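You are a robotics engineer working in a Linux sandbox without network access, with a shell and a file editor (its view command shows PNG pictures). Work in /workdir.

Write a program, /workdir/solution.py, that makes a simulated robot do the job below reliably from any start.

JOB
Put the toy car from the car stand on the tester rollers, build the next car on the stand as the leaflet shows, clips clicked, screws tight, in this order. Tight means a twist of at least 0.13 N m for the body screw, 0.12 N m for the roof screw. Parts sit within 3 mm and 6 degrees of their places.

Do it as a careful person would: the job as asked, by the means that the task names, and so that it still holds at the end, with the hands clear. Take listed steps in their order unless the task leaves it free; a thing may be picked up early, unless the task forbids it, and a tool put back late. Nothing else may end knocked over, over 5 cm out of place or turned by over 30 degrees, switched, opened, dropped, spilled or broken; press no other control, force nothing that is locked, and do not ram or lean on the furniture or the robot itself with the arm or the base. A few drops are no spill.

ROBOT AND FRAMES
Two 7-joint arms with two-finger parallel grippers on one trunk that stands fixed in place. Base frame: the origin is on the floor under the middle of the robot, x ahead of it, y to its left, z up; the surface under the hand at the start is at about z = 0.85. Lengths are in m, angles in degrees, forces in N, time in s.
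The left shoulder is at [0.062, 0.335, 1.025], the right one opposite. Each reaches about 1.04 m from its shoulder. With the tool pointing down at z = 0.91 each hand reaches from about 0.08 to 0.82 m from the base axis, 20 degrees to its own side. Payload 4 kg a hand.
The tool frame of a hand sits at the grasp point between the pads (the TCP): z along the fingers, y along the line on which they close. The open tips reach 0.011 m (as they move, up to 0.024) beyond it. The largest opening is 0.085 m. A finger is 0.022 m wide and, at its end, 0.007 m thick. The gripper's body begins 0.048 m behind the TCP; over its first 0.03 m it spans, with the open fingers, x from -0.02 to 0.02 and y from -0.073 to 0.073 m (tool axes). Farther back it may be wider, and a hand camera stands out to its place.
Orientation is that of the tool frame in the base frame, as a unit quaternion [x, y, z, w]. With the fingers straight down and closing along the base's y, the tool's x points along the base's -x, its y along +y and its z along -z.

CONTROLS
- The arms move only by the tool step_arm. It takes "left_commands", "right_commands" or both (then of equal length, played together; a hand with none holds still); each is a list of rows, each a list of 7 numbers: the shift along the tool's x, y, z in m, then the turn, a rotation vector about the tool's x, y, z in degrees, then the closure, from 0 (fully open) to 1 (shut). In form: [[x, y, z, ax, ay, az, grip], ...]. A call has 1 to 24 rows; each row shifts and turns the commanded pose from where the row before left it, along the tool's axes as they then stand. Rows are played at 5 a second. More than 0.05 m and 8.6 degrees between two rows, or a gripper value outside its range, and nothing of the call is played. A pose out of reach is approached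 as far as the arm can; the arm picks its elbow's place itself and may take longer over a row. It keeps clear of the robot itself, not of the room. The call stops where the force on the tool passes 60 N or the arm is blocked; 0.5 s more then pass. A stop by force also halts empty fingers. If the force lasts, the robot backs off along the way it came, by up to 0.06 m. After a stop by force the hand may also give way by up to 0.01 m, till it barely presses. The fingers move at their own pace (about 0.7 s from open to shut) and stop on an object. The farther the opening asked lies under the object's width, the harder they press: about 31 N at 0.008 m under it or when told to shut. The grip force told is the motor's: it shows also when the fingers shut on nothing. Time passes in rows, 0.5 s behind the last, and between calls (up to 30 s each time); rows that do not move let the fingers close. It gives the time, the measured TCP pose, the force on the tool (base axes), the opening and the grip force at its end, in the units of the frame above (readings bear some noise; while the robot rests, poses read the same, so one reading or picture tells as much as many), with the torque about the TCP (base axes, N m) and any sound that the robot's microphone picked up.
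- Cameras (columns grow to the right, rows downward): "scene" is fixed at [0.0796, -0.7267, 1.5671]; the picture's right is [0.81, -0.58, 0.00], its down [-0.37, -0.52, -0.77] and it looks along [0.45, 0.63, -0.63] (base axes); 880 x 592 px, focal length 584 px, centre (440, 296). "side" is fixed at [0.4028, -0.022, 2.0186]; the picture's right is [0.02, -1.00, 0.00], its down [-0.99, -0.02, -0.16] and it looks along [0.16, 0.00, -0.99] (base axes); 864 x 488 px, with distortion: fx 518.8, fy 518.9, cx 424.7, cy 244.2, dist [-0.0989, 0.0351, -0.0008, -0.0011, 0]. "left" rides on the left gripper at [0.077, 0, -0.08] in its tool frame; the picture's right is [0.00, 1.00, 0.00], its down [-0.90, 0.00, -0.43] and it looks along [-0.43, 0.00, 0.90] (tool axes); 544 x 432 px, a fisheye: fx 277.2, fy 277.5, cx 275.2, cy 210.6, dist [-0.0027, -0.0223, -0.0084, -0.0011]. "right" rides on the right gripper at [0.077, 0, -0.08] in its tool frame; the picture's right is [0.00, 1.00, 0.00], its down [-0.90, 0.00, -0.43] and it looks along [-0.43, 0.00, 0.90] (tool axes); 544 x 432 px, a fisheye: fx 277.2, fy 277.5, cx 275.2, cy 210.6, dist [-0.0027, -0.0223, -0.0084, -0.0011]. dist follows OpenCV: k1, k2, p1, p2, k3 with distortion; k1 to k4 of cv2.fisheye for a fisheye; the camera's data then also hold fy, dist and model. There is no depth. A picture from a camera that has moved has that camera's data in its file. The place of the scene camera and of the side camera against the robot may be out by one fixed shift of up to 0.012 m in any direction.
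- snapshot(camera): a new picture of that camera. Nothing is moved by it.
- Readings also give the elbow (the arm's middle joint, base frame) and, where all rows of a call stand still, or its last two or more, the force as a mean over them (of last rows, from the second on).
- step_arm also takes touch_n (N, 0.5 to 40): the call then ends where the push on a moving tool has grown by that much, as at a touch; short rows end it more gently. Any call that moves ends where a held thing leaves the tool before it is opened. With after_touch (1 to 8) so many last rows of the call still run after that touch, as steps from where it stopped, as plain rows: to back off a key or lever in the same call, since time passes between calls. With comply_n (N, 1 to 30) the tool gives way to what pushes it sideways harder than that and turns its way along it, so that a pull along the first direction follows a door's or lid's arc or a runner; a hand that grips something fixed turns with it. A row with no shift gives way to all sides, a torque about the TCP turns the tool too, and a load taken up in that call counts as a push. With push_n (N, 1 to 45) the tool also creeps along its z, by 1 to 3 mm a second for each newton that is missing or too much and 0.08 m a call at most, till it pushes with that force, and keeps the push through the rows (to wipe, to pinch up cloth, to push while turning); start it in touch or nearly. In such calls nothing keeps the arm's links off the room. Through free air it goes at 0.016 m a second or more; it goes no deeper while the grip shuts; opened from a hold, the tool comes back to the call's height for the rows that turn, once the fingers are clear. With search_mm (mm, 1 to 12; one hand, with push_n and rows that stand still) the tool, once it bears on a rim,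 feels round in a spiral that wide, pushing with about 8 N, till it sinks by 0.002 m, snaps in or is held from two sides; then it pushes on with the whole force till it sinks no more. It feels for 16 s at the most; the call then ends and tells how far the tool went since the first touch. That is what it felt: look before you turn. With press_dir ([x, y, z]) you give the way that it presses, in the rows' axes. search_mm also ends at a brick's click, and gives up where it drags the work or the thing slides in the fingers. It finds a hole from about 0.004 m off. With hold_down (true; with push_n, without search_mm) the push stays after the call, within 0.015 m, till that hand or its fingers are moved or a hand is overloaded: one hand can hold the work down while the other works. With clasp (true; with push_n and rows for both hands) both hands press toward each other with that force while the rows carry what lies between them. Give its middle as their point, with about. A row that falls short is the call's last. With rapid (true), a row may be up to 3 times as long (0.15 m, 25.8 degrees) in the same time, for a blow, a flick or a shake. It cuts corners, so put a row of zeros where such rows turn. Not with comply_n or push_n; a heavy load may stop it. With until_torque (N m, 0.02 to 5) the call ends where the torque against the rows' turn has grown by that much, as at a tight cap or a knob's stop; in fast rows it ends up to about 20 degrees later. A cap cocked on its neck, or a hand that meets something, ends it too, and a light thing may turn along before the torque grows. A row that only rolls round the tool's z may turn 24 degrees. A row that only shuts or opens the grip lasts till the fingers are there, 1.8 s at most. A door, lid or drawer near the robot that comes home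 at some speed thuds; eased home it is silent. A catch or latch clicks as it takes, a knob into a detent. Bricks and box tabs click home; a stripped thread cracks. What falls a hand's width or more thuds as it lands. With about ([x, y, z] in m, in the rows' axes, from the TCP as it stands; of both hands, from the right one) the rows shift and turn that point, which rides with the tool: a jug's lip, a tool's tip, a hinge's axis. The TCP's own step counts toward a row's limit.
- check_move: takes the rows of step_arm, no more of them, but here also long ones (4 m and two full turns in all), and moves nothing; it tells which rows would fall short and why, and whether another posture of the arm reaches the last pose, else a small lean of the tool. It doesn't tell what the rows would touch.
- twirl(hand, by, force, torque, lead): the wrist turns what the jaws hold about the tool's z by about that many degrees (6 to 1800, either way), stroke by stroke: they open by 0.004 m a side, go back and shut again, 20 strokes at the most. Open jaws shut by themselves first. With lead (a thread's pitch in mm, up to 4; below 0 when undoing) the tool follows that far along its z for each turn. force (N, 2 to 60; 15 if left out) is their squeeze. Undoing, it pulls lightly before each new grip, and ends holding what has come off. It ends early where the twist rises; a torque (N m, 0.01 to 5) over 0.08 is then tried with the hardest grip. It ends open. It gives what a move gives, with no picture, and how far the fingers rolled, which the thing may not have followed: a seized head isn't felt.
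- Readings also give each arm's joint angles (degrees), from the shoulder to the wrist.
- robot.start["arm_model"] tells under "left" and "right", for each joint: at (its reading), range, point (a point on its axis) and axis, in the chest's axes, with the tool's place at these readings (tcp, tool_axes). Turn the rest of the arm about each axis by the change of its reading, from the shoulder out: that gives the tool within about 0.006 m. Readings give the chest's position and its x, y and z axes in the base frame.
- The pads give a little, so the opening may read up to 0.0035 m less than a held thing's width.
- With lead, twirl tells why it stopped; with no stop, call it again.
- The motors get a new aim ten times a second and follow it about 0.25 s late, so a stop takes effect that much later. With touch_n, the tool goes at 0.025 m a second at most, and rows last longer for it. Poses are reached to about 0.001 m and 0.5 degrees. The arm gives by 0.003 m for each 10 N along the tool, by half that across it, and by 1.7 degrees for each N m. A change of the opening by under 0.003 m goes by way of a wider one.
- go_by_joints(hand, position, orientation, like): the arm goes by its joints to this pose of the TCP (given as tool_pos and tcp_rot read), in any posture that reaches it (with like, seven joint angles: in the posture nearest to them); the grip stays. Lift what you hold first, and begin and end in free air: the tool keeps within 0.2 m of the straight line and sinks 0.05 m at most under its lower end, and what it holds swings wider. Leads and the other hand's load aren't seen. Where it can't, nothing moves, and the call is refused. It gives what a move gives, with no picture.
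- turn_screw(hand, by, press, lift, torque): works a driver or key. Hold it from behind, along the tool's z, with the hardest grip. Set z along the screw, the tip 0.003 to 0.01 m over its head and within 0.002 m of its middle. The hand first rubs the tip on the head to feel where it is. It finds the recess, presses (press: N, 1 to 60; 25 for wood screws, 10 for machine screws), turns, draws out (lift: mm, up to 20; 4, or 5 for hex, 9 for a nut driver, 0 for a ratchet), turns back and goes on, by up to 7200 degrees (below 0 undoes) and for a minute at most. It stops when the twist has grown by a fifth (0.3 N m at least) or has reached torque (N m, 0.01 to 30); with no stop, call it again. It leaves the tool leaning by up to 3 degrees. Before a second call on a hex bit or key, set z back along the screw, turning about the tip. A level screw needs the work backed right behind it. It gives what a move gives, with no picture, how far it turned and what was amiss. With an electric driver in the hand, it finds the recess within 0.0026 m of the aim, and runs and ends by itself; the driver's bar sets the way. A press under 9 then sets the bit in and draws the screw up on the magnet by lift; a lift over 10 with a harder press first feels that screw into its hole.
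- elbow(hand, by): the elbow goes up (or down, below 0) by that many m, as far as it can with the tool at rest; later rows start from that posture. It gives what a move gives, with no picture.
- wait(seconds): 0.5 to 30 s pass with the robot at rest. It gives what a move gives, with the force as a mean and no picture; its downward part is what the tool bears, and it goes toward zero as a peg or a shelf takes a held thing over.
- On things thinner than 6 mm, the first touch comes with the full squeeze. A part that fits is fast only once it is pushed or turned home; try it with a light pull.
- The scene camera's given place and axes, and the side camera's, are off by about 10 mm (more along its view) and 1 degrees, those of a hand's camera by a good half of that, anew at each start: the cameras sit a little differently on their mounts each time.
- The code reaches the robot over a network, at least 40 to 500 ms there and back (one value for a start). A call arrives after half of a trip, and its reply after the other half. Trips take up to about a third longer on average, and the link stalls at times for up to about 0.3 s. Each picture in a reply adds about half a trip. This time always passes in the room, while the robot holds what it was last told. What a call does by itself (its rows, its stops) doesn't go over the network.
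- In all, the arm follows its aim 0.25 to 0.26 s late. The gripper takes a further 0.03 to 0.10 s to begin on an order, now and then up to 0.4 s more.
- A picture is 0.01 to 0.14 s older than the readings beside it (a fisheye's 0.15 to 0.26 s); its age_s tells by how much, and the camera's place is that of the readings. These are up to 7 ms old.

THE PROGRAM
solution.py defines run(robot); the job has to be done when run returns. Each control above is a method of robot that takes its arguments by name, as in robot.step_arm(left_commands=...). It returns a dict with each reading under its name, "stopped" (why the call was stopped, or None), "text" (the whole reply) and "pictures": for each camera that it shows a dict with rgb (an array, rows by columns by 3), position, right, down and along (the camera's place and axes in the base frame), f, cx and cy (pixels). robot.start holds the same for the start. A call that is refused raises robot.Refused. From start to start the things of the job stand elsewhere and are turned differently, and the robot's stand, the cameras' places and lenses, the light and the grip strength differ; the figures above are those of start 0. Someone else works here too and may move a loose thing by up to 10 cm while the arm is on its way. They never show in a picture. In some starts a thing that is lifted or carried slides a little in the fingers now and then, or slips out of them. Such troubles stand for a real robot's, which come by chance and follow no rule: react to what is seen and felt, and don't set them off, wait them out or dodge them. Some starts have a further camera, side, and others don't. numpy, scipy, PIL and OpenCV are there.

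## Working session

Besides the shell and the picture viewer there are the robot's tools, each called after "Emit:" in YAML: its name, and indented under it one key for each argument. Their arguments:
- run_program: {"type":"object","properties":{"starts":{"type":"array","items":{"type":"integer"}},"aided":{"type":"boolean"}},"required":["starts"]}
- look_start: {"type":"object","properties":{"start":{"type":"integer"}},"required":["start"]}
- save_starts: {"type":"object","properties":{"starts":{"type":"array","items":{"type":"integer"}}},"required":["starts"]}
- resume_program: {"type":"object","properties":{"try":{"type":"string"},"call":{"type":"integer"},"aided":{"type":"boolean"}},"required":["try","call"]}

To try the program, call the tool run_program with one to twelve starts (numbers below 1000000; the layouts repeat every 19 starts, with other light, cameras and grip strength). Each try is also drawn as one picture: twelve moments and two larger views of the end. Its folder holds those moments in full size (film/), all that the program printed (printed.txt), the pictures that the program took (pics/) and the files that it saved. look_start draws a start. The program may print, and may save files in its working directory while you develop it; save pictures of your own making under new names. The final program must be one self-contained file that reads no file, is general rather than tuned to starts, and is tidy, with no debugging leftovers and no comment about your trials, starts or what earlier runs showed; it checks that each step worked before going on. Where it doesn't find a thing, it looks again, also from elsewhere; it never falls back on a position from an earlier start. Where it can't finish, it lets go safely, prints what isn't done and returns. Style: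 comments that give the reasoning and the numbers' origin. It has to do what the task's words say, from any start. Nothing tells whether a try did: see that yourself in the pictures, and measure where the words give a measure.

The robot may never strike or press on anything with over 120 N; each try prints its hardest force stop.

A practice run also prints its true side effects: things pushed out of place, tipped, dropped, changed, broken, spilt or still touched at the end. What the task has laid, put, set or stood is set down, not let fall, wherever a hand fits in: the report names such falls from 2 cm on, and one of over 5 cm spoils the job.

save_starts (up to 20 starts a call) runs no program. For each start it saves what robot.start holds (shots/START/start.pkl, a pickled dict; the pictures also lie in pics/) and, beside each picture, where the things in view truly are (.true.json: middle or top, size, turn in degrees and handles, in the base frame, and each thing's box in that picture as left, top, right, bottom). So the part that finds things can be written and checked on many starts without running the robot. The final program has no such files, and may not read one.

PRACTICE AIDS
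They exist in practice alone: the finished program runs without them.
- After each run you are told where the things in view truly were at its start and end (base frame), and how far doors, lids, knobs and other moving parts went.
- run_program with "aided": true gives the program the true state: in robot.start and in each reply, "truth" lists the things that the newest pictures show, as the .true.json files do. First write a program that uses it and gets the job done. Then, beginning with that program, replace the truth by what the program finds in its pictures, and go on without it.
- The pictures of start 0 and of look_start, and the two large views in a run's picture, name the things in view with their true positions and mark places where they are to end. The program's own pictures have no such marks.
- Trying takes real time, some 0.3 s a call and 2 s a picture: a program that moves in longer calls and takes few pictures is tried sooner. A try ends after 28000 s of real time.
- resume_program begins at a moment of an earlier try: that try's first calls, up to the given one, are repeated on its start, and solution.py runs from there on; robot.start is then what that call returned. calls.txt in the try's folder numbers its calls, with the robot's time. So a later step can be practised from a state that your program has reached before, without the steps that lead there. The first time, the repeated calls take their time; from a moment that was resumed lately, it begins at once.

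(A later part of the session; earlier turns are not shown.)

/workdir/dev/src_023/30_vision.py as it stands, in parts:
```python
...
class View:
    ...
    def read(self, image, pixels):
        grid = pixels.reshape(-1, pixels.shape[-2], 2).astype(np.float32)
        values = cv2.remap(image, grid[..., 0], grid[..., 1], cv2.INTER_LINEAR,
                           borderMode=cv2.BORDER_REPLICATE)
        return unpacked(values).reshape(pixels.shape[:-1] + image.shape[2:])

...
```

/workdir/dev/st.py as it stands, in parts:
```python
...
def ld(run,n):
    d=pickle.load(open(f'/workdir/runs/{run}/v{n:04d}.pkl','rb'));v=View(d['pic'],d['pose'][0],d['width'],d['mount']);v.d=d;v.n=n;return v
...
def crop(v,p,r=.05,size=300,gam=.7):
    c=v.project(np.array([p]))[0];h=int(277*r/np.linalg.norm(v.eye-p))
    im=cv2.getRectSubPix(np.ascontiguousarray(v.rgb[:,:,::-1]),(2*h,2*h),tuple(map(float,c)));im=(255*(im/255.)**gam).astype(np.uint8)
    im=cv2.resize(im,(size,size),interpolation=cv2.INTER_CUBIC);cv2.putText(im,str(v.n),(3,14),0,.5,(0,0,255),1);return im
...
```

```bash
cd /workdir && cat dev/cover.py && cat dev/st.py | head -60 && grep -n "roof" runs/023_start74/log.txt | head -12 && for s in 74 75 76 77 78 79 80 81; do echo S$s; awk '/== roof at/{f=1} /== roof screw/{f=0} f' runs/023_start$s/log.txt | grep -E "STUDY|PLAN|TROUBLE" | head -4; done
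```

```text
"""Planner coverage: random toppled poses. usage: cover.py layoutStart n partIndex..."""
src=open('/workdir/dev/mock.py').read().split('_plan=Job.plan')[0];exec(src)
s,n=int(sys.argv[1]),int(sys.argv[2])
M=Mock(s,0);J=Job(M);M.bind(J)
for t,o in zip(J.things,M.objs): t.pose=o.pose
J.stand.pose=M.stand;J.tray=find_tray(0,0);J.overview=M.V
J.note_footing();home={p:p.pose for p in J.parts}
ROOM=[0];_nm=Planner.next_move
def nm(P): ROOM[0]=P.room;return _nm(P)
Planner.next_move=nm
def why(part,P,pts):
    out=[]
    for k,g in enumerate([*part.grasps,*part.spares]):
        best=None
        for tw in part.kind.twins(P):
            T=tw@inverse(g.hold)
            if T[2,2]>-.47: continue
            low=(hand_solid(g.width).lowest(T)-min(part.shape.lowest(P),BENCH+.004))*1000
            gap=min(hand_solid(w).gap(T,pts,.008) for w in(g.width,g.opening))*1000
            r=''.join(a.side[0] for a in J.arms if a.reaches(T) and a.extends_to(raised(T,.045)))
            e=(low>.5,bool(r),gap,f'g{k}:L{np.degrees(np.arccos(min(1,-T[2,2]))):.0f} {r or "-"} {gap:.0f}'+('' if low>.5 else f' low{low:.1f}'))
            best=max(best,e) if best else e
        if best: out.append(best)
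    return ' | '.join(b[3] for b in sorted(out)[::-1][:4])
rng=np.random.default_rng(1)
for i in map(int,sys.argv[3:]):
    part=J.parts[i]
    for k,p in enumerate(J.parts): p.pose=p.goal if k<i else home[p]
    spots=fs(J,part);J.free_spots=lambda p:spots;pts=J.obstacles(part);res=[];t0=time.time()
    while len(res)<n:
        rest=part.kind.rests[-1 if 'front axle' in part.name else rng.integers(1+(part.name in('motor axle','roof')),len(part.kind.rests))]
        a=home[part][:2,3];xy=a+rng.uniform(0,.9)*(J.stand.pose[:2,3]-a)+rng.normal(0,.025,2)
        q=apply(inverse(J.tray),[*xy,BENCH]);z=BENCH+(.004 if abs(q[0])<.093 and abs(q[1])<.245 else 0)
        P=shifted(frame(yaw=rng.uniform(0,360))@rest,[*xy,z])
        if part.shape.gap(P,pts)<.0005 or q[0]<-.135 or flat_distance(xy,J.stand.pose[:3,3])<.03 or BACK_ROW.gap(J.tray,np.array([[*xy,BENCH+.053]]))<.02: continue
        part.pose=P;chain=''
        try:
            for step in range(6):
                m=J.plan(part);chain+=('C' if ROOM[0]<0 else '')+m.arm.side[0]
                if m.final: break
                part.pose=m.end
            else: chain+='?'
        except Trouble: chain+='!'
        chain=f'{tilt_of(P):.0f}'+chain;res.append(chain)
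        if chain[-1] in'!?' or 'C' in chain: print('   ',chain,'tray xy',(q[:2]*1000).round(),'z',(P[:3,2]).round(1),'x',P[:3,0].round(1),f'gap {part.shape.gap(P,pts)*1000:.0f}',why(part,P,pts))
    print(part.name,f'{(time.time()-t0)/n:.0f}s',' '.join(res),flush=True)
"""helpers: studies of a part in a run. studies(run,name) -> list of (views, line)"""
exec(open('/workdir/dev/vdev.py').read())
import re
cv2.setNumThreads(1)
NAMES={'old car':'toy car','ballast ring':'ballast weight','horn':'horn unit','left seat':'bucket seat','right seat':'bucket seat','body':'body shell','roof':'roof panel','front body screw':'body screw','rear body screw':'body screw'}
def ld(run,n):
    d=pickle.load(open(f'/workdir/runs/{run}/v{n:04d}.pkl','rb'));v=View(d['pic'],d['pose'][0],d['width'],d['mount']);v.d=d;v.n=n;return v
def studies(run,name):
    out=[];snaps=[]
    for l in open(f'/workdir/runs/{run}/log.txt'):
        m=re.match(r'#(\d+) snap',l)
        if m: snaps.append(int(m.group(1)))
        if l.startswith(f'  STUDY {name} '):
            n=int(re.search(r' n(\d)',l).group(1))
            if n: out.append((snaps[-n:],l.strip()))
    return out
def truth(v,name,near=None):
    t=v.d['truth'];t=t['things'] if isinstance(t,dict) else t
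    xs=[x for x in t if x['name']==NAMES.get(name,name)]
    return xs and (min(xs,key=lambda x:np.linalg.norm(np.array(x['centre'])-near)) if near is not None else xs[0])
def crop(v,p,r=.05,size=300,gam=.7):
    c=v.project(np.array([p]))[0];h=int(277*r/np.linalg.norm(v.eye-p))
    im=cv2.getRectSubPix(np.ascontiguousarray(v.rgb[:,:,::-1]),(2*h,2*h),tuple(map(float,c)));im=(255*(im/255.)**gam).astype(np.uint8)
    im=cv2.resize(im,(size,size),interpolation=cv2.INTER_CUBIC);cv2.putText(im,str(v.n),(3,14),0,.5,(0,0,255),1);return im
def setup(v):
    t,d,s=fixtures();P=steps(t,s);T={x.name:x for x in [t,d,s,*P]}
    for k,(p,f) in v.d['state'].items(): T[k].pose,T[k].fixed=p,f
    return T
def others(T,name): return [(x.shape,x.pose) for k,x in T.items() if k not in(name,'stand') and x.pose is not None]
62:  FIND roof (0, 18) 0.29 [ 349.5 -310.   866.1] y-178.3 t7.1
66:  FIND roof screw (0, 4) 0.66 [ 363.  -114.8  853.5] y3.6
603:== roof at #407 1117s real 2060
610:  FIND roof (0, 18) 0.48 [ 348.7 -322.1  877.8] y-1.6 t179.0
611:  STUDY roof 0.53 [ 348.8 -322.1  877.8] y-161.1 t179.0 from [ 0.2 13.2 10.5] y86.2 t173.7 n2
618:  FIT confirm roof q0.75 moved [ 0.   0.9 -0.1] r[3.2 0.3 0.3]
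620:  FIT confirm roof q0.66 moved [-0.   0.2  0.1] r[0.2 0.2 0.1]
625:  ROUTE roof lift 12 low [34, 32, 24, 24, 24, 34, 26, 24, 28, 24, 25, 29, 27, 25, 24]
643:  FIND roof (0, np.float64(22.0)) 1.07 [ 353.5 -193.5  853.7] y11.0 t0.3
644:  STUDY roof 1.07 [ 353.5 -193.5  853.7] y11.1 from [-14.3 -17.8   3.7] y22.2 n3
649:  FIT confirm roof q0.83 moved [0.  0.4 0. ] r[ 0.   0.  -0.2]
651:  FIT confirm roof q0.84 moved [0.  0.1 0.1] r[ 0.   0.  -0.1]
S74
  STUDY roof 0.53 [ 348.8 -322.1  877.8] y-161.1 t179.0 from [ 0.2 13.2 10.5] y86.2 t173.7 n2
  PLAN left g54 c11.1 RELAY [346.3 204.7 871.4] y0.0 t80.0
  TROUBLE it slipped out of the fingers
  STUDY roof 1.07 [ 353.5 -193.5  853.7] y11.1 from [-14.3 -17.8   3.7] y22.2 n3
S75
  STUDY roof 0.96 [ 349.1 -372.7  865.6] y0.0 from [-3.8  4.9 15.7] y115.8 t174.1 n2
  PLAN right g0 c10.8 final
S76
  STUDY roof 1.00 [ 398.7 -372.7  865.8] y0.0 from [-0.3  0.   0.7] y-0.1 n2
  PLAN right g0 c11.6 final
S77
  STUDY roof 0.98 [ 398.8 -272.8  865.5] y-0.1 t0.5 from [-0.1 13.5  1.7] y-0.5 t0.5 n2
  PLAN right g0 c11.3 final
S78
  STUDY roof 1.04 [ 349.4 -322.8  866. ] y0.1 from [0.7 0.1 0.4] y0.0 n2
  PLAN right g0 c10.2 final
S79
  STUDY roof 0.95 [ 398.9 -272.5  865.4] y0.3 from [ -5.2  -4.4 -16.5] y-4.1 t85.1 n2
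  PLAN right g0 c11.3 final
S80
  STUDY roof 0.97 [ 348.9 -322.6  865.3] y0.1 from [-0.  -0.  -0.1] y0.2 n2
  PLAN right g0 c10.8 final
S81
  STUDY roof 1.05 [ 348.7 -322.5  865.7] y0.1 from [  2.8  -7.  -14. ] y-2.5 t92.6 n2
  PLAN right g0 c10.7 final
```

```bash
cd /workdir && cat dev/src/37_finding.py
```

```text
# ----------------------------------------------------------------------------
# Finding a thing: where its colour shows from all sides, how it would have to
# lie to fill that space, and whether its edges are there.
# ----------------------------------------------------------------------------

ROUND = 24  # the symmetry of a round thing: a grasp every 15 degrees is choice enough
LOOSE = 8  # by how many degrees one fit may tilt a thing that has fallen


class Kind:
    """What a thing looks like and how it may lie.

    skin: the part of it that has the colour. levels: how high over the bench
    its lowest point may be, in mm. symmetry: in how many yaws it looks the
    same. tilt: by how many degrees it may lean. rings: radii of the circles
    on its top, for things whose colour does not set them off. accent: a colour
    and a line of points, in mm, that have it. signs: lines that tell its top
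    from its foot. falls: the turns, as rotation vectors, by which it may have
    toppled. pivot: a point, in mm, on an axle along x about which it swings.
    """

    def __init__(self, shape, colour, skin=None, levels=(0, 5), symmetry=1, tilt=0.1, rings=(),
                 accent=None, signs=(), falls=(), pivot=None):
        self.shape, self.colour, self.levels, self.symmetry = shape, colour, levels, symmetry
        self.tilt, self.rings, self.accent = tilt, rings, accent
        self.signs = Shape(marks=signs) if signs else None
        skin = skin or shape
        self.centre, self.cell = skin.middle, max(1.5 * MM, skin.radius / 24)
        self.skin = skin.filling(max(skin.radius / 5, 5 * MM), 1.5 * MM)
        # Points around the skin, where its colour has to end.
        reach = 6 * self.cell
        around = np.random.default_rng(0).uniform(skin.low - reach, skin.high + reach, (2000, 3))
        self.halo = around[np.abs(skin.distance(around) - 4 * self.cell) < 2 * self.cell][:400]
        self.large = shape.radius > 0.04
        # Few things lie toppled, and with so many more poses to choose from one fits by chance.
        self.toppled_odds = 0.8
        self.refuted = []  # poses at which the fingers did not find it
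        self.rests = sorted((self.resting(turn(vector)) for vector in [(0, 0, 0), *falls]), key=tilt_of)
        # The turns that leave it looking much the same, and the finer ones worth a try from close by.
        size = skin.high - skin.low
        self.guises = self.turns_about(self.centre, [rot for rot in Rotation.create_group("O").as_matrix()
                                                     if np.abs(np.abs(rot) @ size - size).max() < size.max() / 4])
        yaws = range(0, 360, 30) if symmetry == ROUND else () if pivot is None else (0, 180)
        self.swings = self.turns_about(self.centre if pivot is None else np.array(pivot) * MM,
                                       [turn([0, 0, yaw]) @ turn([swing, 0, 0]) for swing in range(0, 360, 30) for yaw in yaws])

    def turns_about(self, point, rots):
        """The turns about a point, as poses, without those that the symmetry makes the same."""
        kept = [np.eye(3)]
        for rot in rots:
            if all(tilt_of(other.T @ rot) > 1 or abs(wrap(yaw_of(other.T @ rot), 360 / self.symmetry)) > 1 for other in kept):
                kept.append(rot)
        return [frame(point, rot) @ frame(-point) for rot in kept[1:]]

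    def may_lie(self, pose):
        """Whether a pose is within 50 degrees of a way in which the thing lies still."""
        return max(twin[2, :3] @ rest[2, :3] for twin in self.twins(pose) for rest in self.rests) > 0.64

    def odds(self, pose):
        """How likely a pose is before any picture is looked at."""
        refuted = any(np.linalg.norm(apply(pose, self.centre) - apply(other, self.centre)) < 5 * MM
                      and pose[:3, 2] @ other[:3, 2] > 0.9 for other in self.refuted)
        sunk = self.shape.lowest(pose) < BENCH - 6 * MM
        return (1 if upright(pose) else self.toppled_odds) * (0.75 if refuted else 1) * (0.4 if sunk else 1)

    def resting(self, rot):
        """The pose with this orientation that has the skin over the origin and the lowest point at 0."""
        centre = rot @ self.centre
        return frame([-centre[0], -centre[1], -(self.shape.corners @ rot[2]).min()], rot)

    def but(self, **changes):
        kind = copy.copy(self)
        vars(kind).update(changes)
        return kind

    def swung(self, pose, vector):
        """The pose, turned about the thing's centre by a rotation vector in its own axes."""
        return pose @ frame(self.centre, turn(vector)) @ frame(-self.centre)

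    def turned(self, rest, step):
        """The resting pose in all yaws that look different."""
        return [frame(yaw=yaw) @ rest for yaw in np.arange(0, 360 / self.symmetry if upright(rest) else 360, step)]

    def pattern(self, pose):
        """Points that count for the colour and against it, with their weights."""
        skin, halo = apply(pose, self.skin), apply(pose, self.halo)
        halo = halo[halo[:, 2] > skin[:, 2].mean()]  # lower ones may lie behind the thing in every view
        weights = np.repeat([1 / len(skin), -0.6 / len(halo)], [len(skin), len(halo)])
        return np.vstack([skin, halo]), weights

    def twins(self, pose):
        """All poses that look like this one."""
        if self.symmetry == ROUND and abs(pose[2, 2]) < 0.9:
            pose = pose @ frame(yaw=-np.degrees(np.arctan2(pose[2, 0], pose[2, 1])))  # x level, as in its rest
        return [pose @ frame(yaw=360 * k / self.symmetry) for k in range(self.symmetry)]


def trust(view, points, pixels):
    """A view's say about points: none where the hand hides them, more where they are near."""
    return view.read(view.clear, pixels) * 0.25 / np.linalg.norm(points - view.eye, axis=-1)


def consensus(views, colour, points):
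    """How well the views agree that the points have the colour, 0 to 1."""
    total, weight = 0.0, 0.4  # so that one far view alone cannot be sure
    for view in views:
        pixels = view.project(points)
        say = trust(view, points, pixels)
        total, weight = total + say * view.read(view.likeness(colour), pixels), weight + say
    return total / weight


def edge_field(views, area, cell, z):
    """The edges that lie on a level, as complex numbers: clearness, and twice the normal's angle."""
    coarse = 8
    few = at_height(level_grid(area, cell * coarse), z)
    size = (few.shape[1] * coarse, few.shape[0] * coarse)
    field, clutter, weight = 0.0, 0.0, 0.5
    for view in views:
        pixels = view.project(few)
        say = cv2.resize(trust(view, few, pixels).astype(np.float32) ** 2, size)
        shade = 2 * view.read(view.shade, cv2.resize(pixels, size))
        slope = (cv2.Scharr(shade, -1, 1, 0) + 1j * cv2.Scharr(shade, -1, 0, 1)) / 32 * MM / cell
        edge = say * slope ** 2 / (np.abs(slope) ** 2 + (0.4 * FAINT_EDGE) ** 2)
        field, clutter, weight = field + edge, clutter + np.abs(edge), weight + say
    return cv2.resize(few[..., :2], size), field / weight, clutter / weight


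def best_views(views, point, count, others=()):
    """The nearest views that show the point."""
    showing = [view for view in views if view.sees(point, others)[0]]
    return sorted(showing, key=lambda view: np.linalg.norm(view.eye - point))[:count]


def summits(response, span, least):
    """The rows and columns of a map's peaks, the highest first."""
    peaks = np.argwhere((response == cv2.dilate(response, np.ones((span, span)))) & (response > least))
    return [tuple(peak) for peak in peaks[np.argsort(-response[tuple(peaks.T)])]]


def colour_spots(kind, views, area, rests):
    """Places where a patch of the kind's colour and outline stands out."""
    cell = max(2 * kind.cell, 3.5 * MM)
    grid = level_grid(area, cell)
    heights = BENCH + np.linspace(*kind.levels, 3) * MM + apply(rests[0], kind.centre)[2]
    agreed = np.max([consensus(views, kind.colour, at_height(grid, z)) for z in heights], 0).astype(np.float32)
    agreed = cv2.GaussianBlur(agreed, (0, 0), 0.7)
    bins = (np.arange(-16, 18) - 0.5) * cell
    response = 0.0
    for rest in rests:
        for pose in kind.turned(rest, 15):
            points, weights = kind.pattern(pose)
            kernel = np.histogram2d(points[:, 1], points[:, 0], bins, weights=weights)[0]
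            response = np.maximum(response, cv2.filter2D(agreed, -1, kernel, borderType=cv2.BORDER_CONSTANT))
    return [grid[peak] for peak in summits(response, 7, 0.1)]


def ring_poses(kind, views, area):
    """Poses of an upright round thing at which the circles on its top show."""
    cell = 1.25 * MM
    steps = np.arange(-11, 12) * cell / MM
    around = steps + 1j * steps[:, None]
    band = sum(np.exp(-0.5 * (np.abs(around) - radius) ** 2) / radius for radius in kind.rings)
    kernel = band / band.sum() * np.exp(2j * np.angle(around))
    levels, responses = np.arange(kind.levels[0], kind.levels[1] + 1, 4), []
    for level in levels:
        grid, field, _ = edge_field(views, area, cell, BENCH + level * MM + kind.shape.high[2])
        responses.append(sum(cv2.filter2D(part(field), -1, part(kernel)) for part in (np.real, np.imag)))
    best = np.argmax(responses, 0)
    return [frame([*grid[peak], BENCH + levels[best[peak]] * MM])
            for peak in summits(np.max(responses, 0), 11, 0.15)]


def attitudes(kind, views, spot, rests):
    """The poses near a spot that best fill the space of the kind's colour, best first."""
    cell, play = kind.cell, np.arange(-4, 5)
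    half = cell * (np.ceil(np.linalg.norm(kind.halo - kind.centre, axis=1).max() / cell) + play[-1] + 1)
    flat = level_grid(square(spot, half), cell)
    lifts = np.arange(int(np.ceil(np.ptp(kind.levels) * MM / cell)) + 1)
    heights = np.concatenate([kind.pattern(rest)[0][:, 2] for rest in rests])
    floor, corner = BENCH + kind.levels[0] * MM, np.array([-half, -half, heights.min()])
    space = np.array([consensus(views, kind.colour, at_height(flat, floor + corner[2] + k * cell))
                      for k in range(int(np.ptp(heights) / cell) + len(lifts) + 1)])
    shifts = np.array(list(itertools.product(play, play, lifts)))
    strides = np.array([1, space.shape[2], space.shape[1] * space.shape[2]])
    found = []
    for rest in rests:
        scores, poses = [], []
        for pose in kind.turned(rest, 5 if kind.large else 15):
            points, weights = kind.pattern(pose)
            cells = np.round((points - corner) / cell).astype(int)
            filled = space.ravel()[(shifts @ strides)[:, None] + cells @ strides] @ weights
            scores.append(filled.max())
            poses.append(shifted(pose, np.array([*spot, floor]) + cell * shifts[filled.argmax()]))
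        scores = np.array(scores)
        found += [(scores[k], poses[k])
                  for k in np.flatnonzero((scores >= np.roll(scores, 1)) & (scores >= np.roll(scores, -1)))]
    found.sort(key=first, reverse=True)
    return [pose for filled, pose in found[:3 + len(rests)] if filled > max(0.15, 0.75 * found[0][0])]


def resemblance(kind, pose, views, others):
    """How well colours and signs at a pose suit the kind: about 1 if they do, more if its signs show."""
    if kind.rings:
        match = 0.9 if kind.accent[0] == "white" else 0.78  # grey is all around, and so are dark spots
    else:
        match = np.sqrt(consensus(views, kind.colour, apply(pose, kind.skin)).mean())
    screens = [(kind.shape, pose), *others]
    undecided = [0.5] * 5  # so that a few samples cannot turn the vote
    if kind.accent:
        colour, points = kind.accent[0], apply(pose, np.array(kind.accent[1]) * MM)
        votes = [view.read(view.likeness(colour), view.project(points))[view.sees(points, screens)] for view in views]
        match *= 0.5 + 0.5 * np.concatenate([*votes, undecided]).mean()
    if kind.signs:
        samples = [(view, *view.edges(kind.signs, pose, screens)[1:]) for view in views]
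        votes = [find_edges(*sample, 1)[1] for sample in samples if len(sample[1])]
        match *= 0.6 + 0.8 * np.concatenate([*votes, undecided]).mean()
    return match


def refine(kind, pose, views, others=()):
    """Fit a rough pose. Returns a score from 0 to 1, for which edges and colour both count, and the pose."""
    middle = apply(pose, kind.shape.middle)
    beside = [(shape, place) for shape, place in others if flat_distance(place[:3, 3], middle) < shape.radius + 0.08]
    near = best_views(views, middle, 5, beside)
    if len(near) < 2:
        return 0.0, pose
    tilt, lift = kind.tilt if upright(pose) else LOOSE, min(6, np.ptp(kind.levels))
    slack = (5, 5, lift + 0.05, tilt, tilt, 10)
    if kind.large:
        # Its many parallel edges trap the fit, which still gets the angles about right.
        pose, _ = fit(kind.shape, pose, near, slack, (6, 4), beside)
        pose = slide(kind.shape, pose, near, (9, 18, lift), beside)
    elif tilt == LOOSE:
        pose = slide(kind.shape, pose, near, (4.5, 4.5, 4.5), beside)
    pose, quality = fit(kind.shape, pose, near, slack, (4, 3, 2, 2), beside)
    return quality * resemblance(kind, pose, near, beside) * kind.odds(pose), pose


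def either_way(kind, best, views, others, guises):
    """Try the poses that a fit confuses with the best one.

    Most things look much alike from both ends or on their head, a square one
    from all sides. One that has fallen may lie askew or lean on something.
    """
    poses = filter(kind.may_lie, (best[1] @ guise for guise in guises))
    best = max([best, *(refine(kind, pose, views, others) for pose in poses)], key=first)
    for _ in range(3 if kind.tilt == LOOSE or not upright(best[1]) else 0):
        score, pose = best
        askew = (kind.swung(pose, angle * axis) for angle in (-12, 12) for axis in np.eye(3))
        best = max([best, *(refine(kind, start, views, others) for start in askew)], key=first)
        if best[0] < 1.03 * score:
            break
    return best


def settled(kind, best, views, others):
    """An upright pose that was free to lean, made level unless the lean fits clearly better."""
    score, pose = best
    plain = refine(kind, kind.swung(pose, turn_vector(pose[:3, :3].T @ turn([0, 0, yaw_of(pose)]))), views, others)
    return best if tilt_of(pose) > 3 and score > 1.2 * plain[0] else plain


def find(kind, views, area, others=()):
    """Things of this kind in the area, as (score, pose), best first. others are known (shape, pose)."""
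    height = BENCH + np.mean(kind.levels) * MM + kind.centre[2]

    def vacant(spot):
        return all(shape.distance(apply(inverse(pose), [[*spot, max(height, apply(pose, shape.middle)[2])]]))[0] > 3 * MM
                   for shape, pose in others)

    groups = []
    if kind.rings:
        groups += [[pose] for pose in ring_poses(kind, views, area) if vacant(pose[:2, 3])][:10]
    rests = kind.rests[1:] if kind.rings else kind.rests
    if rests:
        for spot in list(filter(vacant, colour_spots(kind, views, area, rests)))[:12 if kind.rings else 4]:
            near = best_views(views, apply(rests[0], kind.centre) + [*spot, BENCH + kind.levels[0] * MM], 5)
            groups.append(attitudes(kind, near, spot, rests) if len(near) > 1 else [])
    found = [max((refine(kind, pose, views, others) for pose in poses), key=first) for poses in groups if poses]
    found = [either_way(kind, entry, views, others, kind.guises)
             for entry in found if entry[0] > 0.6 * max(map(first, found))]
    return distinct(kind, found, [pose for shape, pose in others if shape is kind.shape])


def distinct(kind, found, taken=()):
    """The finds, best first, without those that lie where a better one or a taken pose does."""
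    kept = [(None, pose) for pose in taken]
    for score, pose in sorted(found, key=first, reverse=True):
        if all(flat_distance(apply(pose, kind.centre), apply(other, kind.centre)) > 12 * MM for _, other in kept):
            kept.append((score, pose))
    return kept[len(taken):]


def find_tray(views, area):
    """The tray's pose, or None. It is grey on grey and full of things, but its long rim shows."""
    cell, rim = 2.5 * MM, Shape(marks=[TRAY_OUTLINE])
    grid, field, _ = edge_field(views, area, cell, BENCH + TRAY_RIM * MM)
    bins = (np.arange(-110, 112) - 0.5) * cell
    rough = []
    for yaw in np.arange(-12, 13):  # it lies along the bench's front
        points, tangents = (part @ turn([0, 0, yaw]).T for part in (rim.points, rim.tangents))
        kernels = [np.histogram2d(points[:, 1], points[:, 0], bins, weights=-part)[0] for part in doubled(tangents[:, :2]).T]
        response = sum(cv2.filter2D(part, -1, kernel, borderType=cv2.BORDER_CONSTANT)
                       for part, kernel in zip((field.real, field.imag), kernels))
        rough.append((response.max(), frame([*grid.reshape(-1, 2)[response.argmax()], BENCH], yaw=yaw)))
    # Its fixtures tell its ends apart.
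    fits = [fit(TRAY, pose @ frame(yaw=yaw), views, (3, 3, 0.05, 0.05, 0.05, 1), (5, 3, 2))
            for _, pose in sorted(rough, key=first)[-3:] for yaw in (0, 180)]
    pose, quality = max(fits, key=second)
    return pose if quality > 0.25 else None
```

```bash
cd /workdir && cat dev/src/40_arm.py; ls runs/023_start74 | head -30; ls runs/023_start74/film
```

```text
# ----------------------------------------------------------------------------
# Moving an arm.
# ----------------------------------------------------------------------------

FULL_OPENING = 0.085
WRIST = 0.31  # from the TCP back to the wrist's centre (arm_model)
UPPER_ARM, FOREARM = 0.421, 0.314
STRETCH = 0.722  # shoulder to wrist: 0.735 with the elbow straight, less a margin
POINTING_DOWN = np.diag([-1.0, 1.0, -1.0])
FINGER_HALF = 11.0  # half a finger's width, in mm


class Trouble(Exception):
    """A step went wrong; the caller looks again or gives up."""


def hand_pose(point, yaw, lean=0.0):
    """The tool pointing down, turned by yaw, then leaning its tips toward its camera's side."""
    return frame(point, turn([0, 0, yaw]) @ POINTING_DOWN @ turn([0, lean, 0]))


def lean_and_yaw(pose):
    """Split a tool's orientation into a lean (a level rotation vector) and a yaw."""
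    axis = np.cross(-UP, pose[:3, 2])
    lean = unit(axis) * np.degrees(np.arctan2(np.linalg.norm(axis), -pose[2, 2]))
    return lean, yaw_of(turn(-lean) @ pose[:3, :3] @ POINTING_DOWN)


def pose_at(knot):
    """A way is a list of knots, each the tool's position, lean and yaw."""
    return frame(knot[:3], turn(knot[3:6]) @ hand_pose(knot[:3], knot[6])[:3, :3])


def spaced(way, step):
    """Knots a row apart along a way, from after its start to its end, eased at both."""
    legs = np.diff(way, axis=0)
    # Rows may hold 50 mm and 8.6 degrees. On a leaning hand, lean and yaw partly add up.
    lean, yaw = np.linalg.norm(legs[:, 3:6], axis=1), np.abs(legs[:, 6])
    cost = np.maximum(np.linalg.norm(legs[:, :3], axis=1) / step, np.sqrt(lean ** 2 + yaw ** 2 + 1.2 * lean * yaw) / 8.2)
    marks = np.concatenate([[0], np.cumsum(cost + 1e-6)])
    pace = np.ones(int(np.ceil(marks[-1])))
    if step > 0.005 and marks[-1] > 1:
        pace = np.concatenate([[0.5], pace[1:], [0.5, 0.2]])
    at = np.cumsum(pace) / pace.sum() * marks[-1]
    return np.stack([np.interp(at, marks, column) for column in way.T], 1)


def viewpoint(target, distance, yaw, slant):
    """The tool pose whose camera looks at target from distance, slant degrees off the plumb."""
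    tool = hand_pose((0, 0, 0), yaw, 25.5 - slant)
    camera = tool @ CAMERA
    return shifted(tool, np.asarray(target) - distance * camera[:3, 2] - camera[:3, 3])


@functools.cache
def hand_solid(width):
    """The room that the hand takes, its fingers width mm apart.

    A finger is 6.5 mm thick at its end and twice that from 5.5 mm up; over its pad come the
    links that carry it. Wrist and camera are known less well and get some millimetres to spare.
    """
    inner, tip = width / 2, finger_reach(width * MM) / MM
    layers = ((FINGER_HALF, 6.5, 0), (FINGER_HALF, 13.3, 5.5), (14, 22, 34), (14, 32, 41))
    fingers = [(-half, half, *sorted([side * inner, side * (inner + thick)]), -80, tip - back)
               for side in (-1, 1) for half, thick, back in layers]
    links = [(-20, 20, -span, span, -80, tip - back) for span, back in ((inner + 14, 38), (48, 62), (64, 75))]
    return Shape(cores=[*fingers, *links, (20, 105, -40, 40, -115, -55)], rods=[(2, (0, 0), 50, -360, -75)])


class Arm:
    def __init__(self, robot, side):
        self.robot, self.side = robot, side
        self.sign = 1 if side == "left" else -1
        self.shoulder = np.array([0.062, 0.335 * self.sign, 1.025])
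        # Beside the bench's work area, where the other hand never goes.
        self.park = hand_pose((0.3, 0.55 * self.sign, 1.15), 120 * self.sign)
        self.reply = robot.start
        self.aim = self.tool  # the commanded pose, which rows are counted from
        self.closure = 0.0
        self.mount = None  # the camera's error, once it is calibrated
        self.load, self.hold = None, None  # the part in the fingers, and its pose in the tool frame
        self.gripped = 0.0  # the opening with the part in the fingers
        self.heard = ""
        self.refused = []  # poses that proved to be out of reach

    @property
    def tool(self):
        return frame(self.reply[self.side + "_tool_pos"],
                     Rotation.from_quat(self.reply[self.side + "_tcp_rot"]).as_matrix())

    @property
    def width(self):
        return self.reply[self.side + "_gripper_width"]

    @property
    def holding(self):
        return self.load is not None and self.width > max(2 * MM, self.gripped - 3 * MM)

    @property
    def wound(self):
        """With the upper arm upright, joints 1 and 3 can drift against each other; the wrist can flip over."""
        joints, wrist = self.reply[self.side + "_joint angles"], apply(self.tool, -WRIST * UP)
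        return abs(joints[0] + self.sign * self.heading(wrist)) > 70 or abs(wrap(joints[4])) > 100

    def call(self, control, **arguments):
        try:
            reply = getattr(self.robot, control)(**arguments)
        except self.robot.Refused as refusal:
            raise Trouble(f"{control} was refused: {refusal}") from refusal
        self.heard += " ".join(line for line in reply["text"].splitlines() if line.startswith("heard"))
        if self.side + "_tool_pos" in reply:
            self.reply = reply
        return reply

    def heading(self, point):
        return np.degrees(np.arctan2(point[1] - self.shoulder[1], point[0] - self.shoulder[0]))

    def roll(self, pose):
        """The tool's yaw against the arm's heading, 0 to 360: the last joint's ends lie at both."""
        return (lean_and_yaw(pose)[1] - self.heading(pose[:3, 3] - WRIST * pose[:3, 2])) % 360

    def extends_to(self, pose):
        """Whether elbow and wrist allow the pose. The wrist bends by 120 degrees at the most."""
        line = pose[:3, 3] - WRIST * pose[:3, 2] - self.shoulder
        length = np.linalg.norm(line)
        if not 0.26 < length < STRETCH:
            return False
        angle = np.arccos((length ** 2 + FOREARM ** 2 - UPPER_ARM ** 2) / (2 * length * FOREARM))
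        forearm = turn(unit(np.cross(UP, line)) * np.degrees(angle)) @ unit(line)
        return forearm @ pose[:3, 2] > np.cos(np.radians(112))

    def reaches(self, pose):
        camera_wrist_and_elbow = apply(pose, [(0.1, 0, -0.08), (0, 0, -WRIST), (0, 0, -WRIST - FOREARM)])
        trunk_gap = np.linalg.norm(camera_wrist_and_elbow[:, :2], axis=1).min()
        return (self.extends_to(pose) and trunk_gap > 0.18 and 20 < self.roll(pose) < 340
                and not any(np.linalg.norm((pose - bad)[:3] * [0.1, 0.1, 0.1, 1]) < 0.04 for bad in self.refused))

    def drawn_in(self, pose):
        """A high pose, moved toward the shoulder if it is too far out."""
        inward = (self.shoulder - pose[:3, 3] + WRIST * pose[:3, 2]) * [1, 1, 0]
        return next(filter(self.extends_to, (shifted(pose, inward * share) for share in np.arange(0, 0.3, 0.015))), pose)

    def way(self, *goals):
        """The way from the commanded pose through the goals, never rolling across the last joint's gap."""
        knots = []
        for pose in (self.aim, *goals):
            lean, yaw = lean_and_yaw(pose)
            knots.append([*pose[:3, 3], *lean, wrap(yaw - self.roll(pose)) + self.roll(pose)])
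        return np.array(knots)

    def _play(self, poses, **options):
        """Play absolute poses as rows. Returns whether a touch that was asked for stopped them."""
        for start in range(0, len(poses), 24):
            chain = [self.aim, *poses[start:start + 24]]
            steps = [inverse(a) @ b for a, b in zip(chain, chain[1:])]
            rows = [[*map(float, s[:3, 3]), *map(float, turn_vector(s[:3, :3])), self.closure] for s in steps]
            reply = self.call("step_arm", **{self.side + "_commands": rows}, **options)
            self.aim = chain[-1]
            if "out of reach" in reply["text"]:
                self.aim = self.tool
                if not self.wound:
                    self.refused.append(poses[-1])
                raise Trouble("a pose is out of reach")
            if reply["stopped"]:
                self.aim = self._stopping_place(chain)
            if self.load and not self.holding:
                raise Trouble("it slipped out of the fingers")
            if reply["stopped"] and not options:
                raise Trouble(f"the move was stopped: {reply['stopped']}")
            if reply["stopped"]:
                return True
        return False

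    def _stopping_place(self, chain):
        """After a stop the commanded pose lies on the rows' line, as far along as the tool got."""
        tool = self.tool
        between = [frame(a[:3, 3] + share * (b - a)[:3, 3],
                         a[:3, :3] @ turn(share * turn_vector(a[:3, :3].T @ b[:3, :3])))
                   for a, b in zip(chain, chain[1:]) for share in np.linspace(0, 1, 11)]
        misses = [np.linalg.norm((pose - tool)[:3] * [0.1, 0.1, 0.1, 1]) for pose in between]
        return between[int(np.argmin(misses))] if min(misses) < 3 * MM else tool

    def follow(self, way, step, rest=False, then=(), **options):
        """Go along a way, step m a row. Pictures are up to 0.26 s old, so the hand rests before one."""
        poses = [pose_at(knot) for knot in spaced(way, step)]
        return self._play([*poses, *poses[-1:] * (2 if rest else 0), *then], **options)

    def move(self, goal, step=0.045, rest=False):
        self.follow(self.way(goal), step, rest)

    def rise(self, height, rest=False):
        self.move(raised(self.aim, height), step=0.015, rest=rest)

    def unwind(self):
        """Go to the parking pose in the plain posture: elbow up, in the plane of shoulder and wrist."""
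        self.move(self.drawn_in(raised(self.aim, max(0.0, self.park[2, 3] - self.aim[2, 3]))))
        plain = [-self.sign * self.heading(self.park[:3, 3]), 0, 0, 90, 0, 90, self.sign * (180 - self.roll(self.park))]
        self.call("go_by_joints", hand=self.side, position=self.park[:3, 3].tolist(), like=list(map(float, plain)),
                  orientation=Rotation.from_matrix(self.park[:3, :3]).as_quat().tolist())
        self.aim = self.tool

    def feel(self, depth, force, step=0.002):
        """Go down slowly until the push has grown by force. Returns whether it has."""
        return self.follow(self.way(raised(self.aim, -depth)), step, touch_n=force)

    def settle(self, goal, within=0.5 * MM, tries=3):
        """Reach a pose closely. The joints stick by about 1 mm; a dying wiggle frees them."""
        wiggle = [frame(goal[:3, 3] + 1.2 * MM * size, goal[:3, :3] @ turn([0.3 * size] * 3))
                  for size in np.linspace(1, 0, 9) * (-1) ** np.arange(9)]
        for _ in range(tries):
            self.follow(self.way(goal), 0.015, then=wiggle)
            tool = self.tool
            if flat_distance(tool[:3, 3], goal[:3, 3]) < within and abs(tool[2, 3] - goal[2, 3]) < 2 * within:
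                return
            # Most of what is left is an offset of the commanded pose: count rows from there.
            self.aim = frame(goal[:3, 3] + 0.75 * (tool - goal)[:3, 3],
                             turn(0.75 * turn_vector(tool[:3, :3] @ goal[:3, :3].T)) @ goal[:3, :3])

    def set_opening(self, width):
        """The opening for the moves to come."""
        self.closure = float(np.clip(1 - width / FULL_OPENING, 0, 1))

    def open_to(self, width):
        self.set_opening(width)
        self._play([self.aim])

    def ratchet(self, angle, squeezed, torque):
        """Grip, roll by angle, let go and roll back, as often as fits into one call.

        Returns how far it rolled, or 0 if the twist grew by torque.
        """
        count = int(np.ceil(angle / 24))  # a row that only rolls may turn 24 degrees
        rows = [[0, 0, 0, 0, 0, roll, closure]
                for closure, way in ((1 - squeezed / FULL_OPENING, 1), (self.closure, -1))
                for roll in (0, *[way * angle / count] * count, 0)]
        strokes = 24 // len(rows)
        if not self.call("step_arm", **{self.side + "_commands": rows * strokes}, until_torque=torque)["stopped"]:
            return angle * strokes
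        self.aim = self.tool
        self._play([self.aim])
        return 0

    def look(self):
        reply = self.call("snapshot", camera=self.side)
        mount = np.eye(4) if self.mount is None else self.mount
        return View(reply["pictures"][self.side], self.tool[:3, 3], self.width, mount)
calls.txt
film
film.png
log.txt
pics
printed.txt
solution.py
v0003.pkl
v0005.pkl
v0007.pkl
v0009.pkl
v0011.pkl
v0013.pkl
v0015.pkl
v0017.pkl
v0019.pkl
v0021.pkl
v0024.pkl
v0026.pkl
v0028.pkl
v0030.pkl
v0032.pkl
v0034.pkl
v0037.pkl
v0039.pkl
v0041.pkl
v0043.pkl
v0045.pkl
v0047.pkl
v0052.pkl
00_0s.png
01_49s.png
02_128s.png
03_185s.png
04_265s.png
05_420s.png
06_579s.png
07_896s.png
08_1052s.png
09_1240s.png
10_1541s.png
11_1723s.png
```

```bash
cd /workdir && sed -n 60,100p dev/st.py; grep -n "def sheet" -A8 dev/*.py | head -30; cat > /tmp/a.py <<'E'
exec(open('/workdir/dev/st.py').read())
ims=[]
for n,p in ((410,(.349,-.322,.872)),(413,(.349,-.322,.872)),(418,(.349,-.322,.872)),(517,(.518,.301,.853)),(524,(.518,.301,.853)),(647,(.492,.212,.853))):
    v=ld('023_start74',n);ims.append(crop(v,np.array(p),r=.05 if n<500 else .09,size=400))
cv2.imwrite('/workdir/dev/a.png',np.vstack([np.hstack(ims[:3]),np.hstack(ims[3:])]))
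E
python3 /tmp/a.py
```

```text
dev/vdev.py:22:def sheet(ims,cols,out='/workdir/dev/a.png'):
dev/vdev.py-23-    H=max(i.shape[0] for i in ims);W=max(i.shape[1] for i in ims)
dev/vdev.py-24-    ims=[np.pad(i,((0,H-i.shape[0]),(0,W-i.shape[1]),(0,0))) for i in ims]
dev/vdev.py-25-    while len(ims)%cols: ims.append(np.zeros_like(ims[0]))
dev/vdev.py-26-    cv2.imwrite(out,np.vstack([np.hstack(ims[i:i+cols]) for i in range(0,len(ims),cols)]))
dev/vdev.py-27-def pp(T): return f'{T[:3,3]*1000} yaw {yaw_of(T):.2f} tilt {tilt_of(T):.2f}'
dev/vdev.py-28-def loadrun(run,side=None):
dev/vdev.py-29-    out=[]
dev/vdev.py-30-    for f in sorted(glob.glob(f'/workdir/runs/{run}/v*.pkl')):Traceback (most recent call last):
  File "/tmp/a.py", line 4, in <module>
    v=ld('023_start74',n);ims.append(crop(v,np.array(p),r=.05 if n<500 else .09,size=400))
  File "<string>", line 7, in ld
FileNotFoundError: [Errno 2] No such file or directory: '/workdir/runs/023_start74/v0647.pkl'
```

View /workdir/dev/a.png

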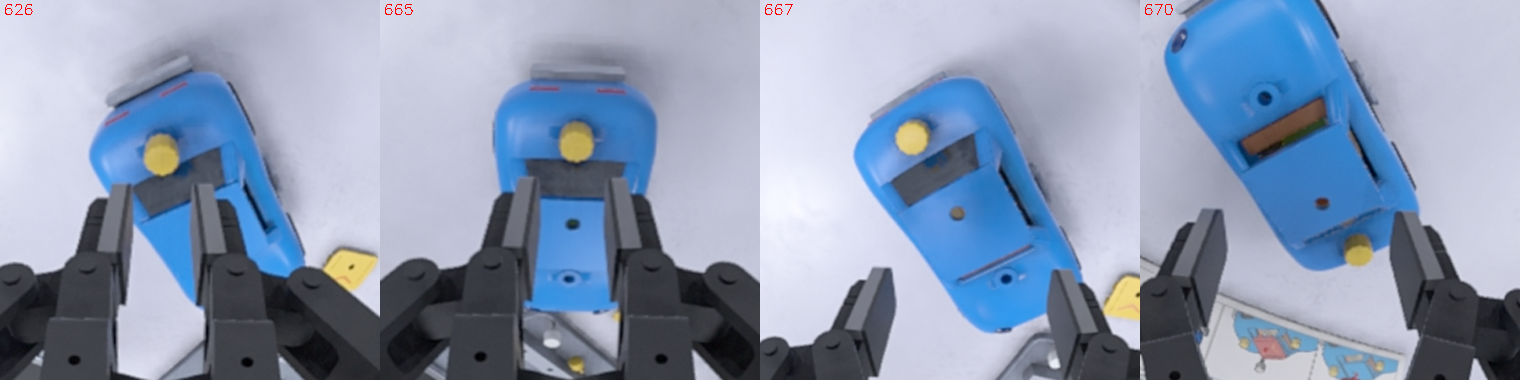

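```bash
cd /workdir && sed -i 's/(647,/(648,/' /tmp/a.py && python3 /tmp/a.py
```

```text
(no output)
```

View /workdir/dev/a.png

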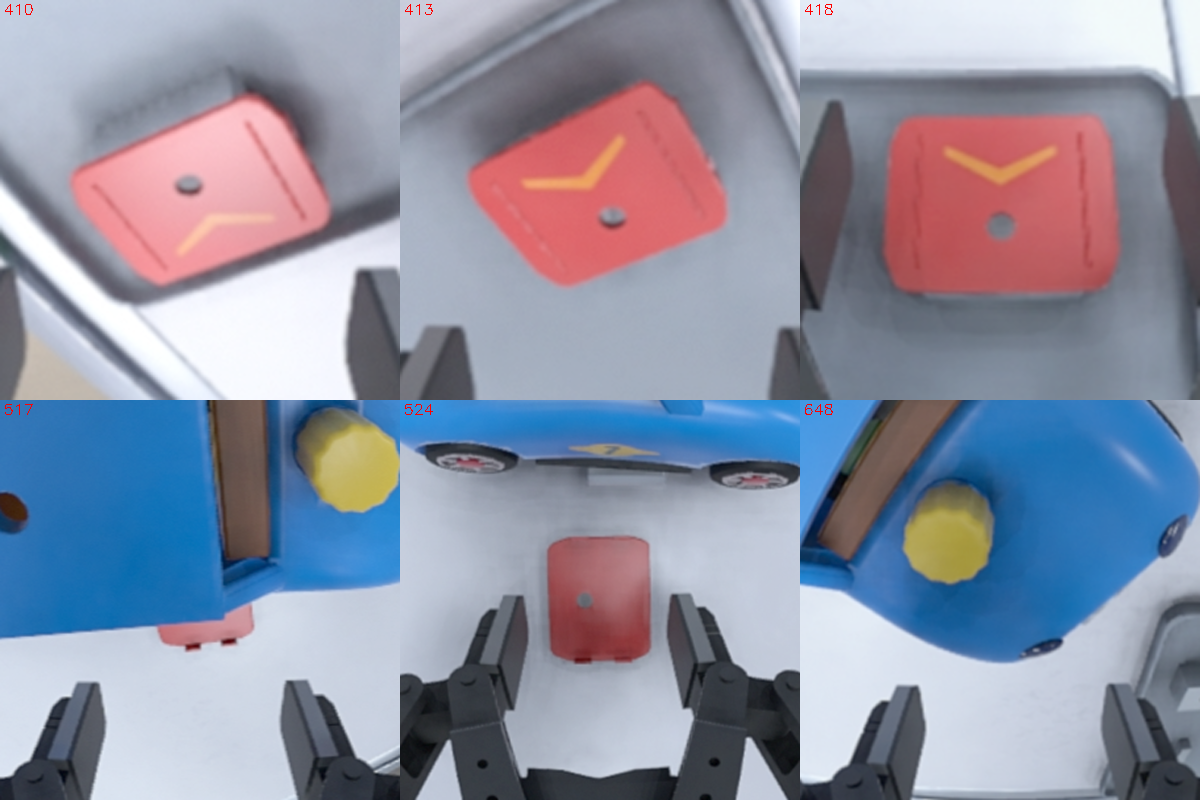

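```bash
cd /workdir && grep -n "SLIP\|SAG" runs/023_start74/log.txt | head -20; sed -n '/^class Shape/,/^class Group/p' dev/src/10_geometry.py; cat dev/vdev.py | head -22; ls runs | tr '\n' ' '; nproc
```

```text
201:  SLIP [-0. -0. -2.] y0.0
438:  SLIP [-0.  -0.  -1.5] y0.0
454:  SLIP [-0. -0. -4.] y0.0
class Shape:
    """A thing's outline, in millimetres in its own frame.

    boxes: (x0, x1, y0, y1, z0, z1). rods: (axis, centre, radius, from, to),
    the centre given in the two other coordinates. marks: lines of points that
    show on the surface. cores: boxes that only hide what lies behind them.
    """

    STEP = 2 * MM  # between edge samples: some 4 pixels in a close view

    def __init__(self, boxes=(), rods=(), marks=(), cores=()):
        self.boxes = np.array([*boxes, *cores], float).reshape(-1, 3, 2) * MM
        self.rods = [(axis, np.array(centre) * MM, radius * MM, low * MM, high * MM)
                     for axis, centre, radius, low, high in rods]
        lines = [np.array(mark, float) * MM for mark in marks]
        self.hulls = [np.array(list(itertools.product(*box))) for box in self.boxes]
        for corners in self.hulls[:len(boxes)]:
            lines += [corners[[i, i | bit]] for i in range(8) for bit in (1, 2, 4) if not i & bit]
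        for axis, centre, radius, low, high in rods:
            rims = [np.array(circle(axis, centre, radius, end)) * MM for end in (low, high)]
            lines += rims
            self.hulls.append(np.vstack(rims))
        samples = [self._sample(line) for line in lines] or [(np.zeros((0, 3)),) * 2]
        self.points, self.tangents = (np.vstack(part) for part in zip(*samples))
        self.corners = np.vstack(self.hulls or lines)
        self.low, self.high = self.corners.min(0), self.corners.max(0)
        self.middle = (self.low + self.high) / 2
        self.radius = np.linalg.norm(self.high - self.low) / 2

    def _sample(self, line):
        legs = np.diff(line, axis=0)
        ends = np.cumsum(np.linalg.norm(legs, axis=1))
        count = max(1, int(round(ends[-1] / self.STEP)))
        at = (np.arange(count) + 0.5) * ends[-1] / count
        leg = np.searchsorted(ends, at)
        return line[leg + 1] - unit(legs[leg]) * (ends[leg] - at)[:, None], unit(legs[leg])

    def edges(self, eye):
        """Edge samples and their tangents, with the rods' flanks as seen from eye."""
        points, tangents = [self.points], [self.tangents]
        for axis, centre, radius, low, high in self.rods:
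            away = np.delete(eye, axis) - centre
            share = radius / max(np.linalg.norm(away), radius)
            along, across = unit(away), unit(np.array([-away[1], away[0]]))
            for side in (-1, 1):
                foot = centre + radius * (share * along + side * np.sqrt(1 - share ** 2) * across)
                flank = self._sample(np.array([np.insert(foot, axis, end) for end in (low, high)]))
                points.append(flank[0])
                tangents.append(flank[1])
        return np.vstack(points), np.vstack(tangents)

    def distance(self, points):
        """From each point to the solid; below 0 inside it."""
        gaps = [np.maximum(box[:, 0] - points, points - box[:, 1]) for box in self.boxes]
        for axis, centre, radius, low, high in self.rods:
            across = np.linalg.norm(np.delete(points, axis, axis=1) - centre, axis=1) - radius
            gaps.append(np.stack([across, np.maximum(low - points[:, axis], points[:, axis] - high)], 1))
        return np.min([np.linalg.norm(np.maximum(gap, 0), axis=1) + np.minimum(gap.max(1), 0) for gap in gaps], 0)

    def filling(self, step, inset=0.0):
        """Points that fill the solid, at most step apart, out to inset under its surface."""
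        def stops(low, high):
            margin = min(inset, (high - low) / 3)
            return np.linspace(low + margin, high - margin, int(np.ceil((high - low) / step)) + 1)

        points = [point for box in self.boxes for point in itertools.product(*(stops(*side) for side in box))]
        for axis, centre, radius, low, high in self.rods:
            angles = np.linspace(0, 2 * np.pi, max(4, int(2 * np.pi * radius / step)), endpoint=False)
            ring = centre + max(radius - inset, 0) * np.stack([np.cos(angles), np.sin(angles)], 1)
            points += [np.insert(spot, axis, level) for spot in ring for level in stops(low, high)]
        return np.array(points)

    def crust(self):
        """Points all over the solid's surface."""
        points = self.filling(4 * MM)
        return points[self.distance(points) > -MM]

    def cloud(self):
        """Fewer points, for checking a whole way."""
        return self.filling(12 * MM)

    def gap(self, pose, points, far=0.03):
        """How near the points come to the solid at pose; far at the most."""
        local = apply(inverse(pose), points)
        near = local[((local > self.low - far) & (local < self.high + far)).all(1)]
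        return self.distance(near).min(initial=far)

    def lowest(self, pose):
        return apply(pose, self.corners)[:, 2].min()

    def hides(self, eye, points, skin=0.15 * MM):
        """Which of the points the solid, shrunk by skin, hides from eye."""
        ray = points - eye
        ray[np.abs(ray) < 1e-9] = 1e-9
        near = (self.boxes[:, :, 0] + skin - eye) / ray[:, None]
        far = (self.boxes[:, :, 1] - skin - eye) / ray[:, None]
        enter, leave = np.minimum(near, far).max(2), np.maximum(near, far).min(2)
        hidden = ((enter < leave) & (enter < 1) & (leave > 0)).any(1)
        for axis, centre, radius, low, high in self.rods:
            start, way = np.delete(eye, axis) - centre, np.delete(ray, axis, axis=1)
            a, b = (way * way).sum(1), way @ start
            root = np.sqrt(np.maximum(b * b - a * (start @ start - (radius - skin) ** 2), 0))
            near = (low + skin - eye[axis]) / ray[:, axis]
            far = (high - skin - eye[axis]) / ray[:, axis]
            enter = np.maximum((-b - root) / a, np.minimum(near, far))
            leave = np.minimum((-b + root) / a, np.maximum(near, far))
            hidden |= (enter < leave) & (enter < 1) & (leave > 0)
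        return hidden


class Group:
import glob,pickle,sys,os
_src=''.join(open(f).read() for f in sorted(glob.glob('/workdir/dev/src/*.py')))
exec(compile(_src,'src','exec'))
np.set_printoptions(suppress=True,precision=2,linewidth=170)
def mnt(t,r): return frame(CAMERA[:3,:3].T@np.array(t)/1000,turn(r))
M0={'left':mnt([-9.48,.07,4.45],[-.41,-.29,-.66]),'right':mnt([-.45,.67,11.9],[-.33,-.37,.34])}
M10={'left':mnt([4.75,5.5,-1.0],[-.21,-.17,.3])}
M4={'left':mnt([-5.1,.6,12],[-.04,-.68,.2]),'right':mnt([-4.5,-1.95,-1],[.2,.18,-.15])}
def load(f,m=None):
    d=pickle.load(open('/workdir/runs/'+f+'.pkl','rb'));return View(d['pic'],d['pose'][0],d.get('width') or 0.085,m if m is not None else d['mount'])
def draw(v,items,sc=5,pad=15,gam=0.7,size=None,others=()):
    px=np.vstack([v.project(apply(p,s.corners)) for s,p in items])
    lo=np.maximum(px.min(0)-pad,0).astype(int);hi=np.minimum(px.max(0)+pad,v.size).astype(int)
    if (hi-lo<4).any(): return np.zeros((10,10,3),np.uint8)
    if size: sc=size/max(hi-lo)
    im=(255*(v.rgb[lo[1]:hi[1],lo[0]:hi[0],::-1]/255.)**gam).astype(np.uint8)
    im=cv2.resize(im,None,fx=sc,fy=sc,interpolation=cv2.INTER_CUBIC)
    for s,p in items:
        for q in v.edges(s,p,[*others,*[i for i in items if i[0] is not s]])[1]:
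            cv2.circle(im,tuple(np.round(((q-lo+.5)*sc-.5)*8).astype(int)),8,(255,0,255),-1,cv2.LINE_AA,3)
    return im
def sheet(ims,cols,out='/workdir/dev/a.png'):
002_start0 003_start0 004_start0 005_start0 005_start4 006_start10 007_start10 008_start10 009_start10 010_start10 011_start10 012_start10 013_start19 013_start20 013_start21 013_start22 013_start23 013_start24 013_start25 013_start26 014_start10 015_start10 016_start10 017_start27 017_start28 017_start29 017_start30 017_start31 017_start32 017_start33 017_start34 017_start35 017_start36 017_start37 018_start0 019_start38 019_start39 019_start40 019_start41 019_start42 019_start43 019_start44 019_start45 019_start46 019_start47 019_start48 019_start49 020_start50 020_start51 020_start52 020_start53 020_start54 020_start55 020_start56 020_start57 021_start58 021_start59 021_start60 021_start61 021_start62 021_start63 021_start64 021_start65 022_start66 022_start67 022_start68 022_start69 022_start70 022_start71 022_start72 022_start73 023_start74 023_start75 023_start76 023_start77 023_start78 023_start79 023_start80 023_start81 2
```

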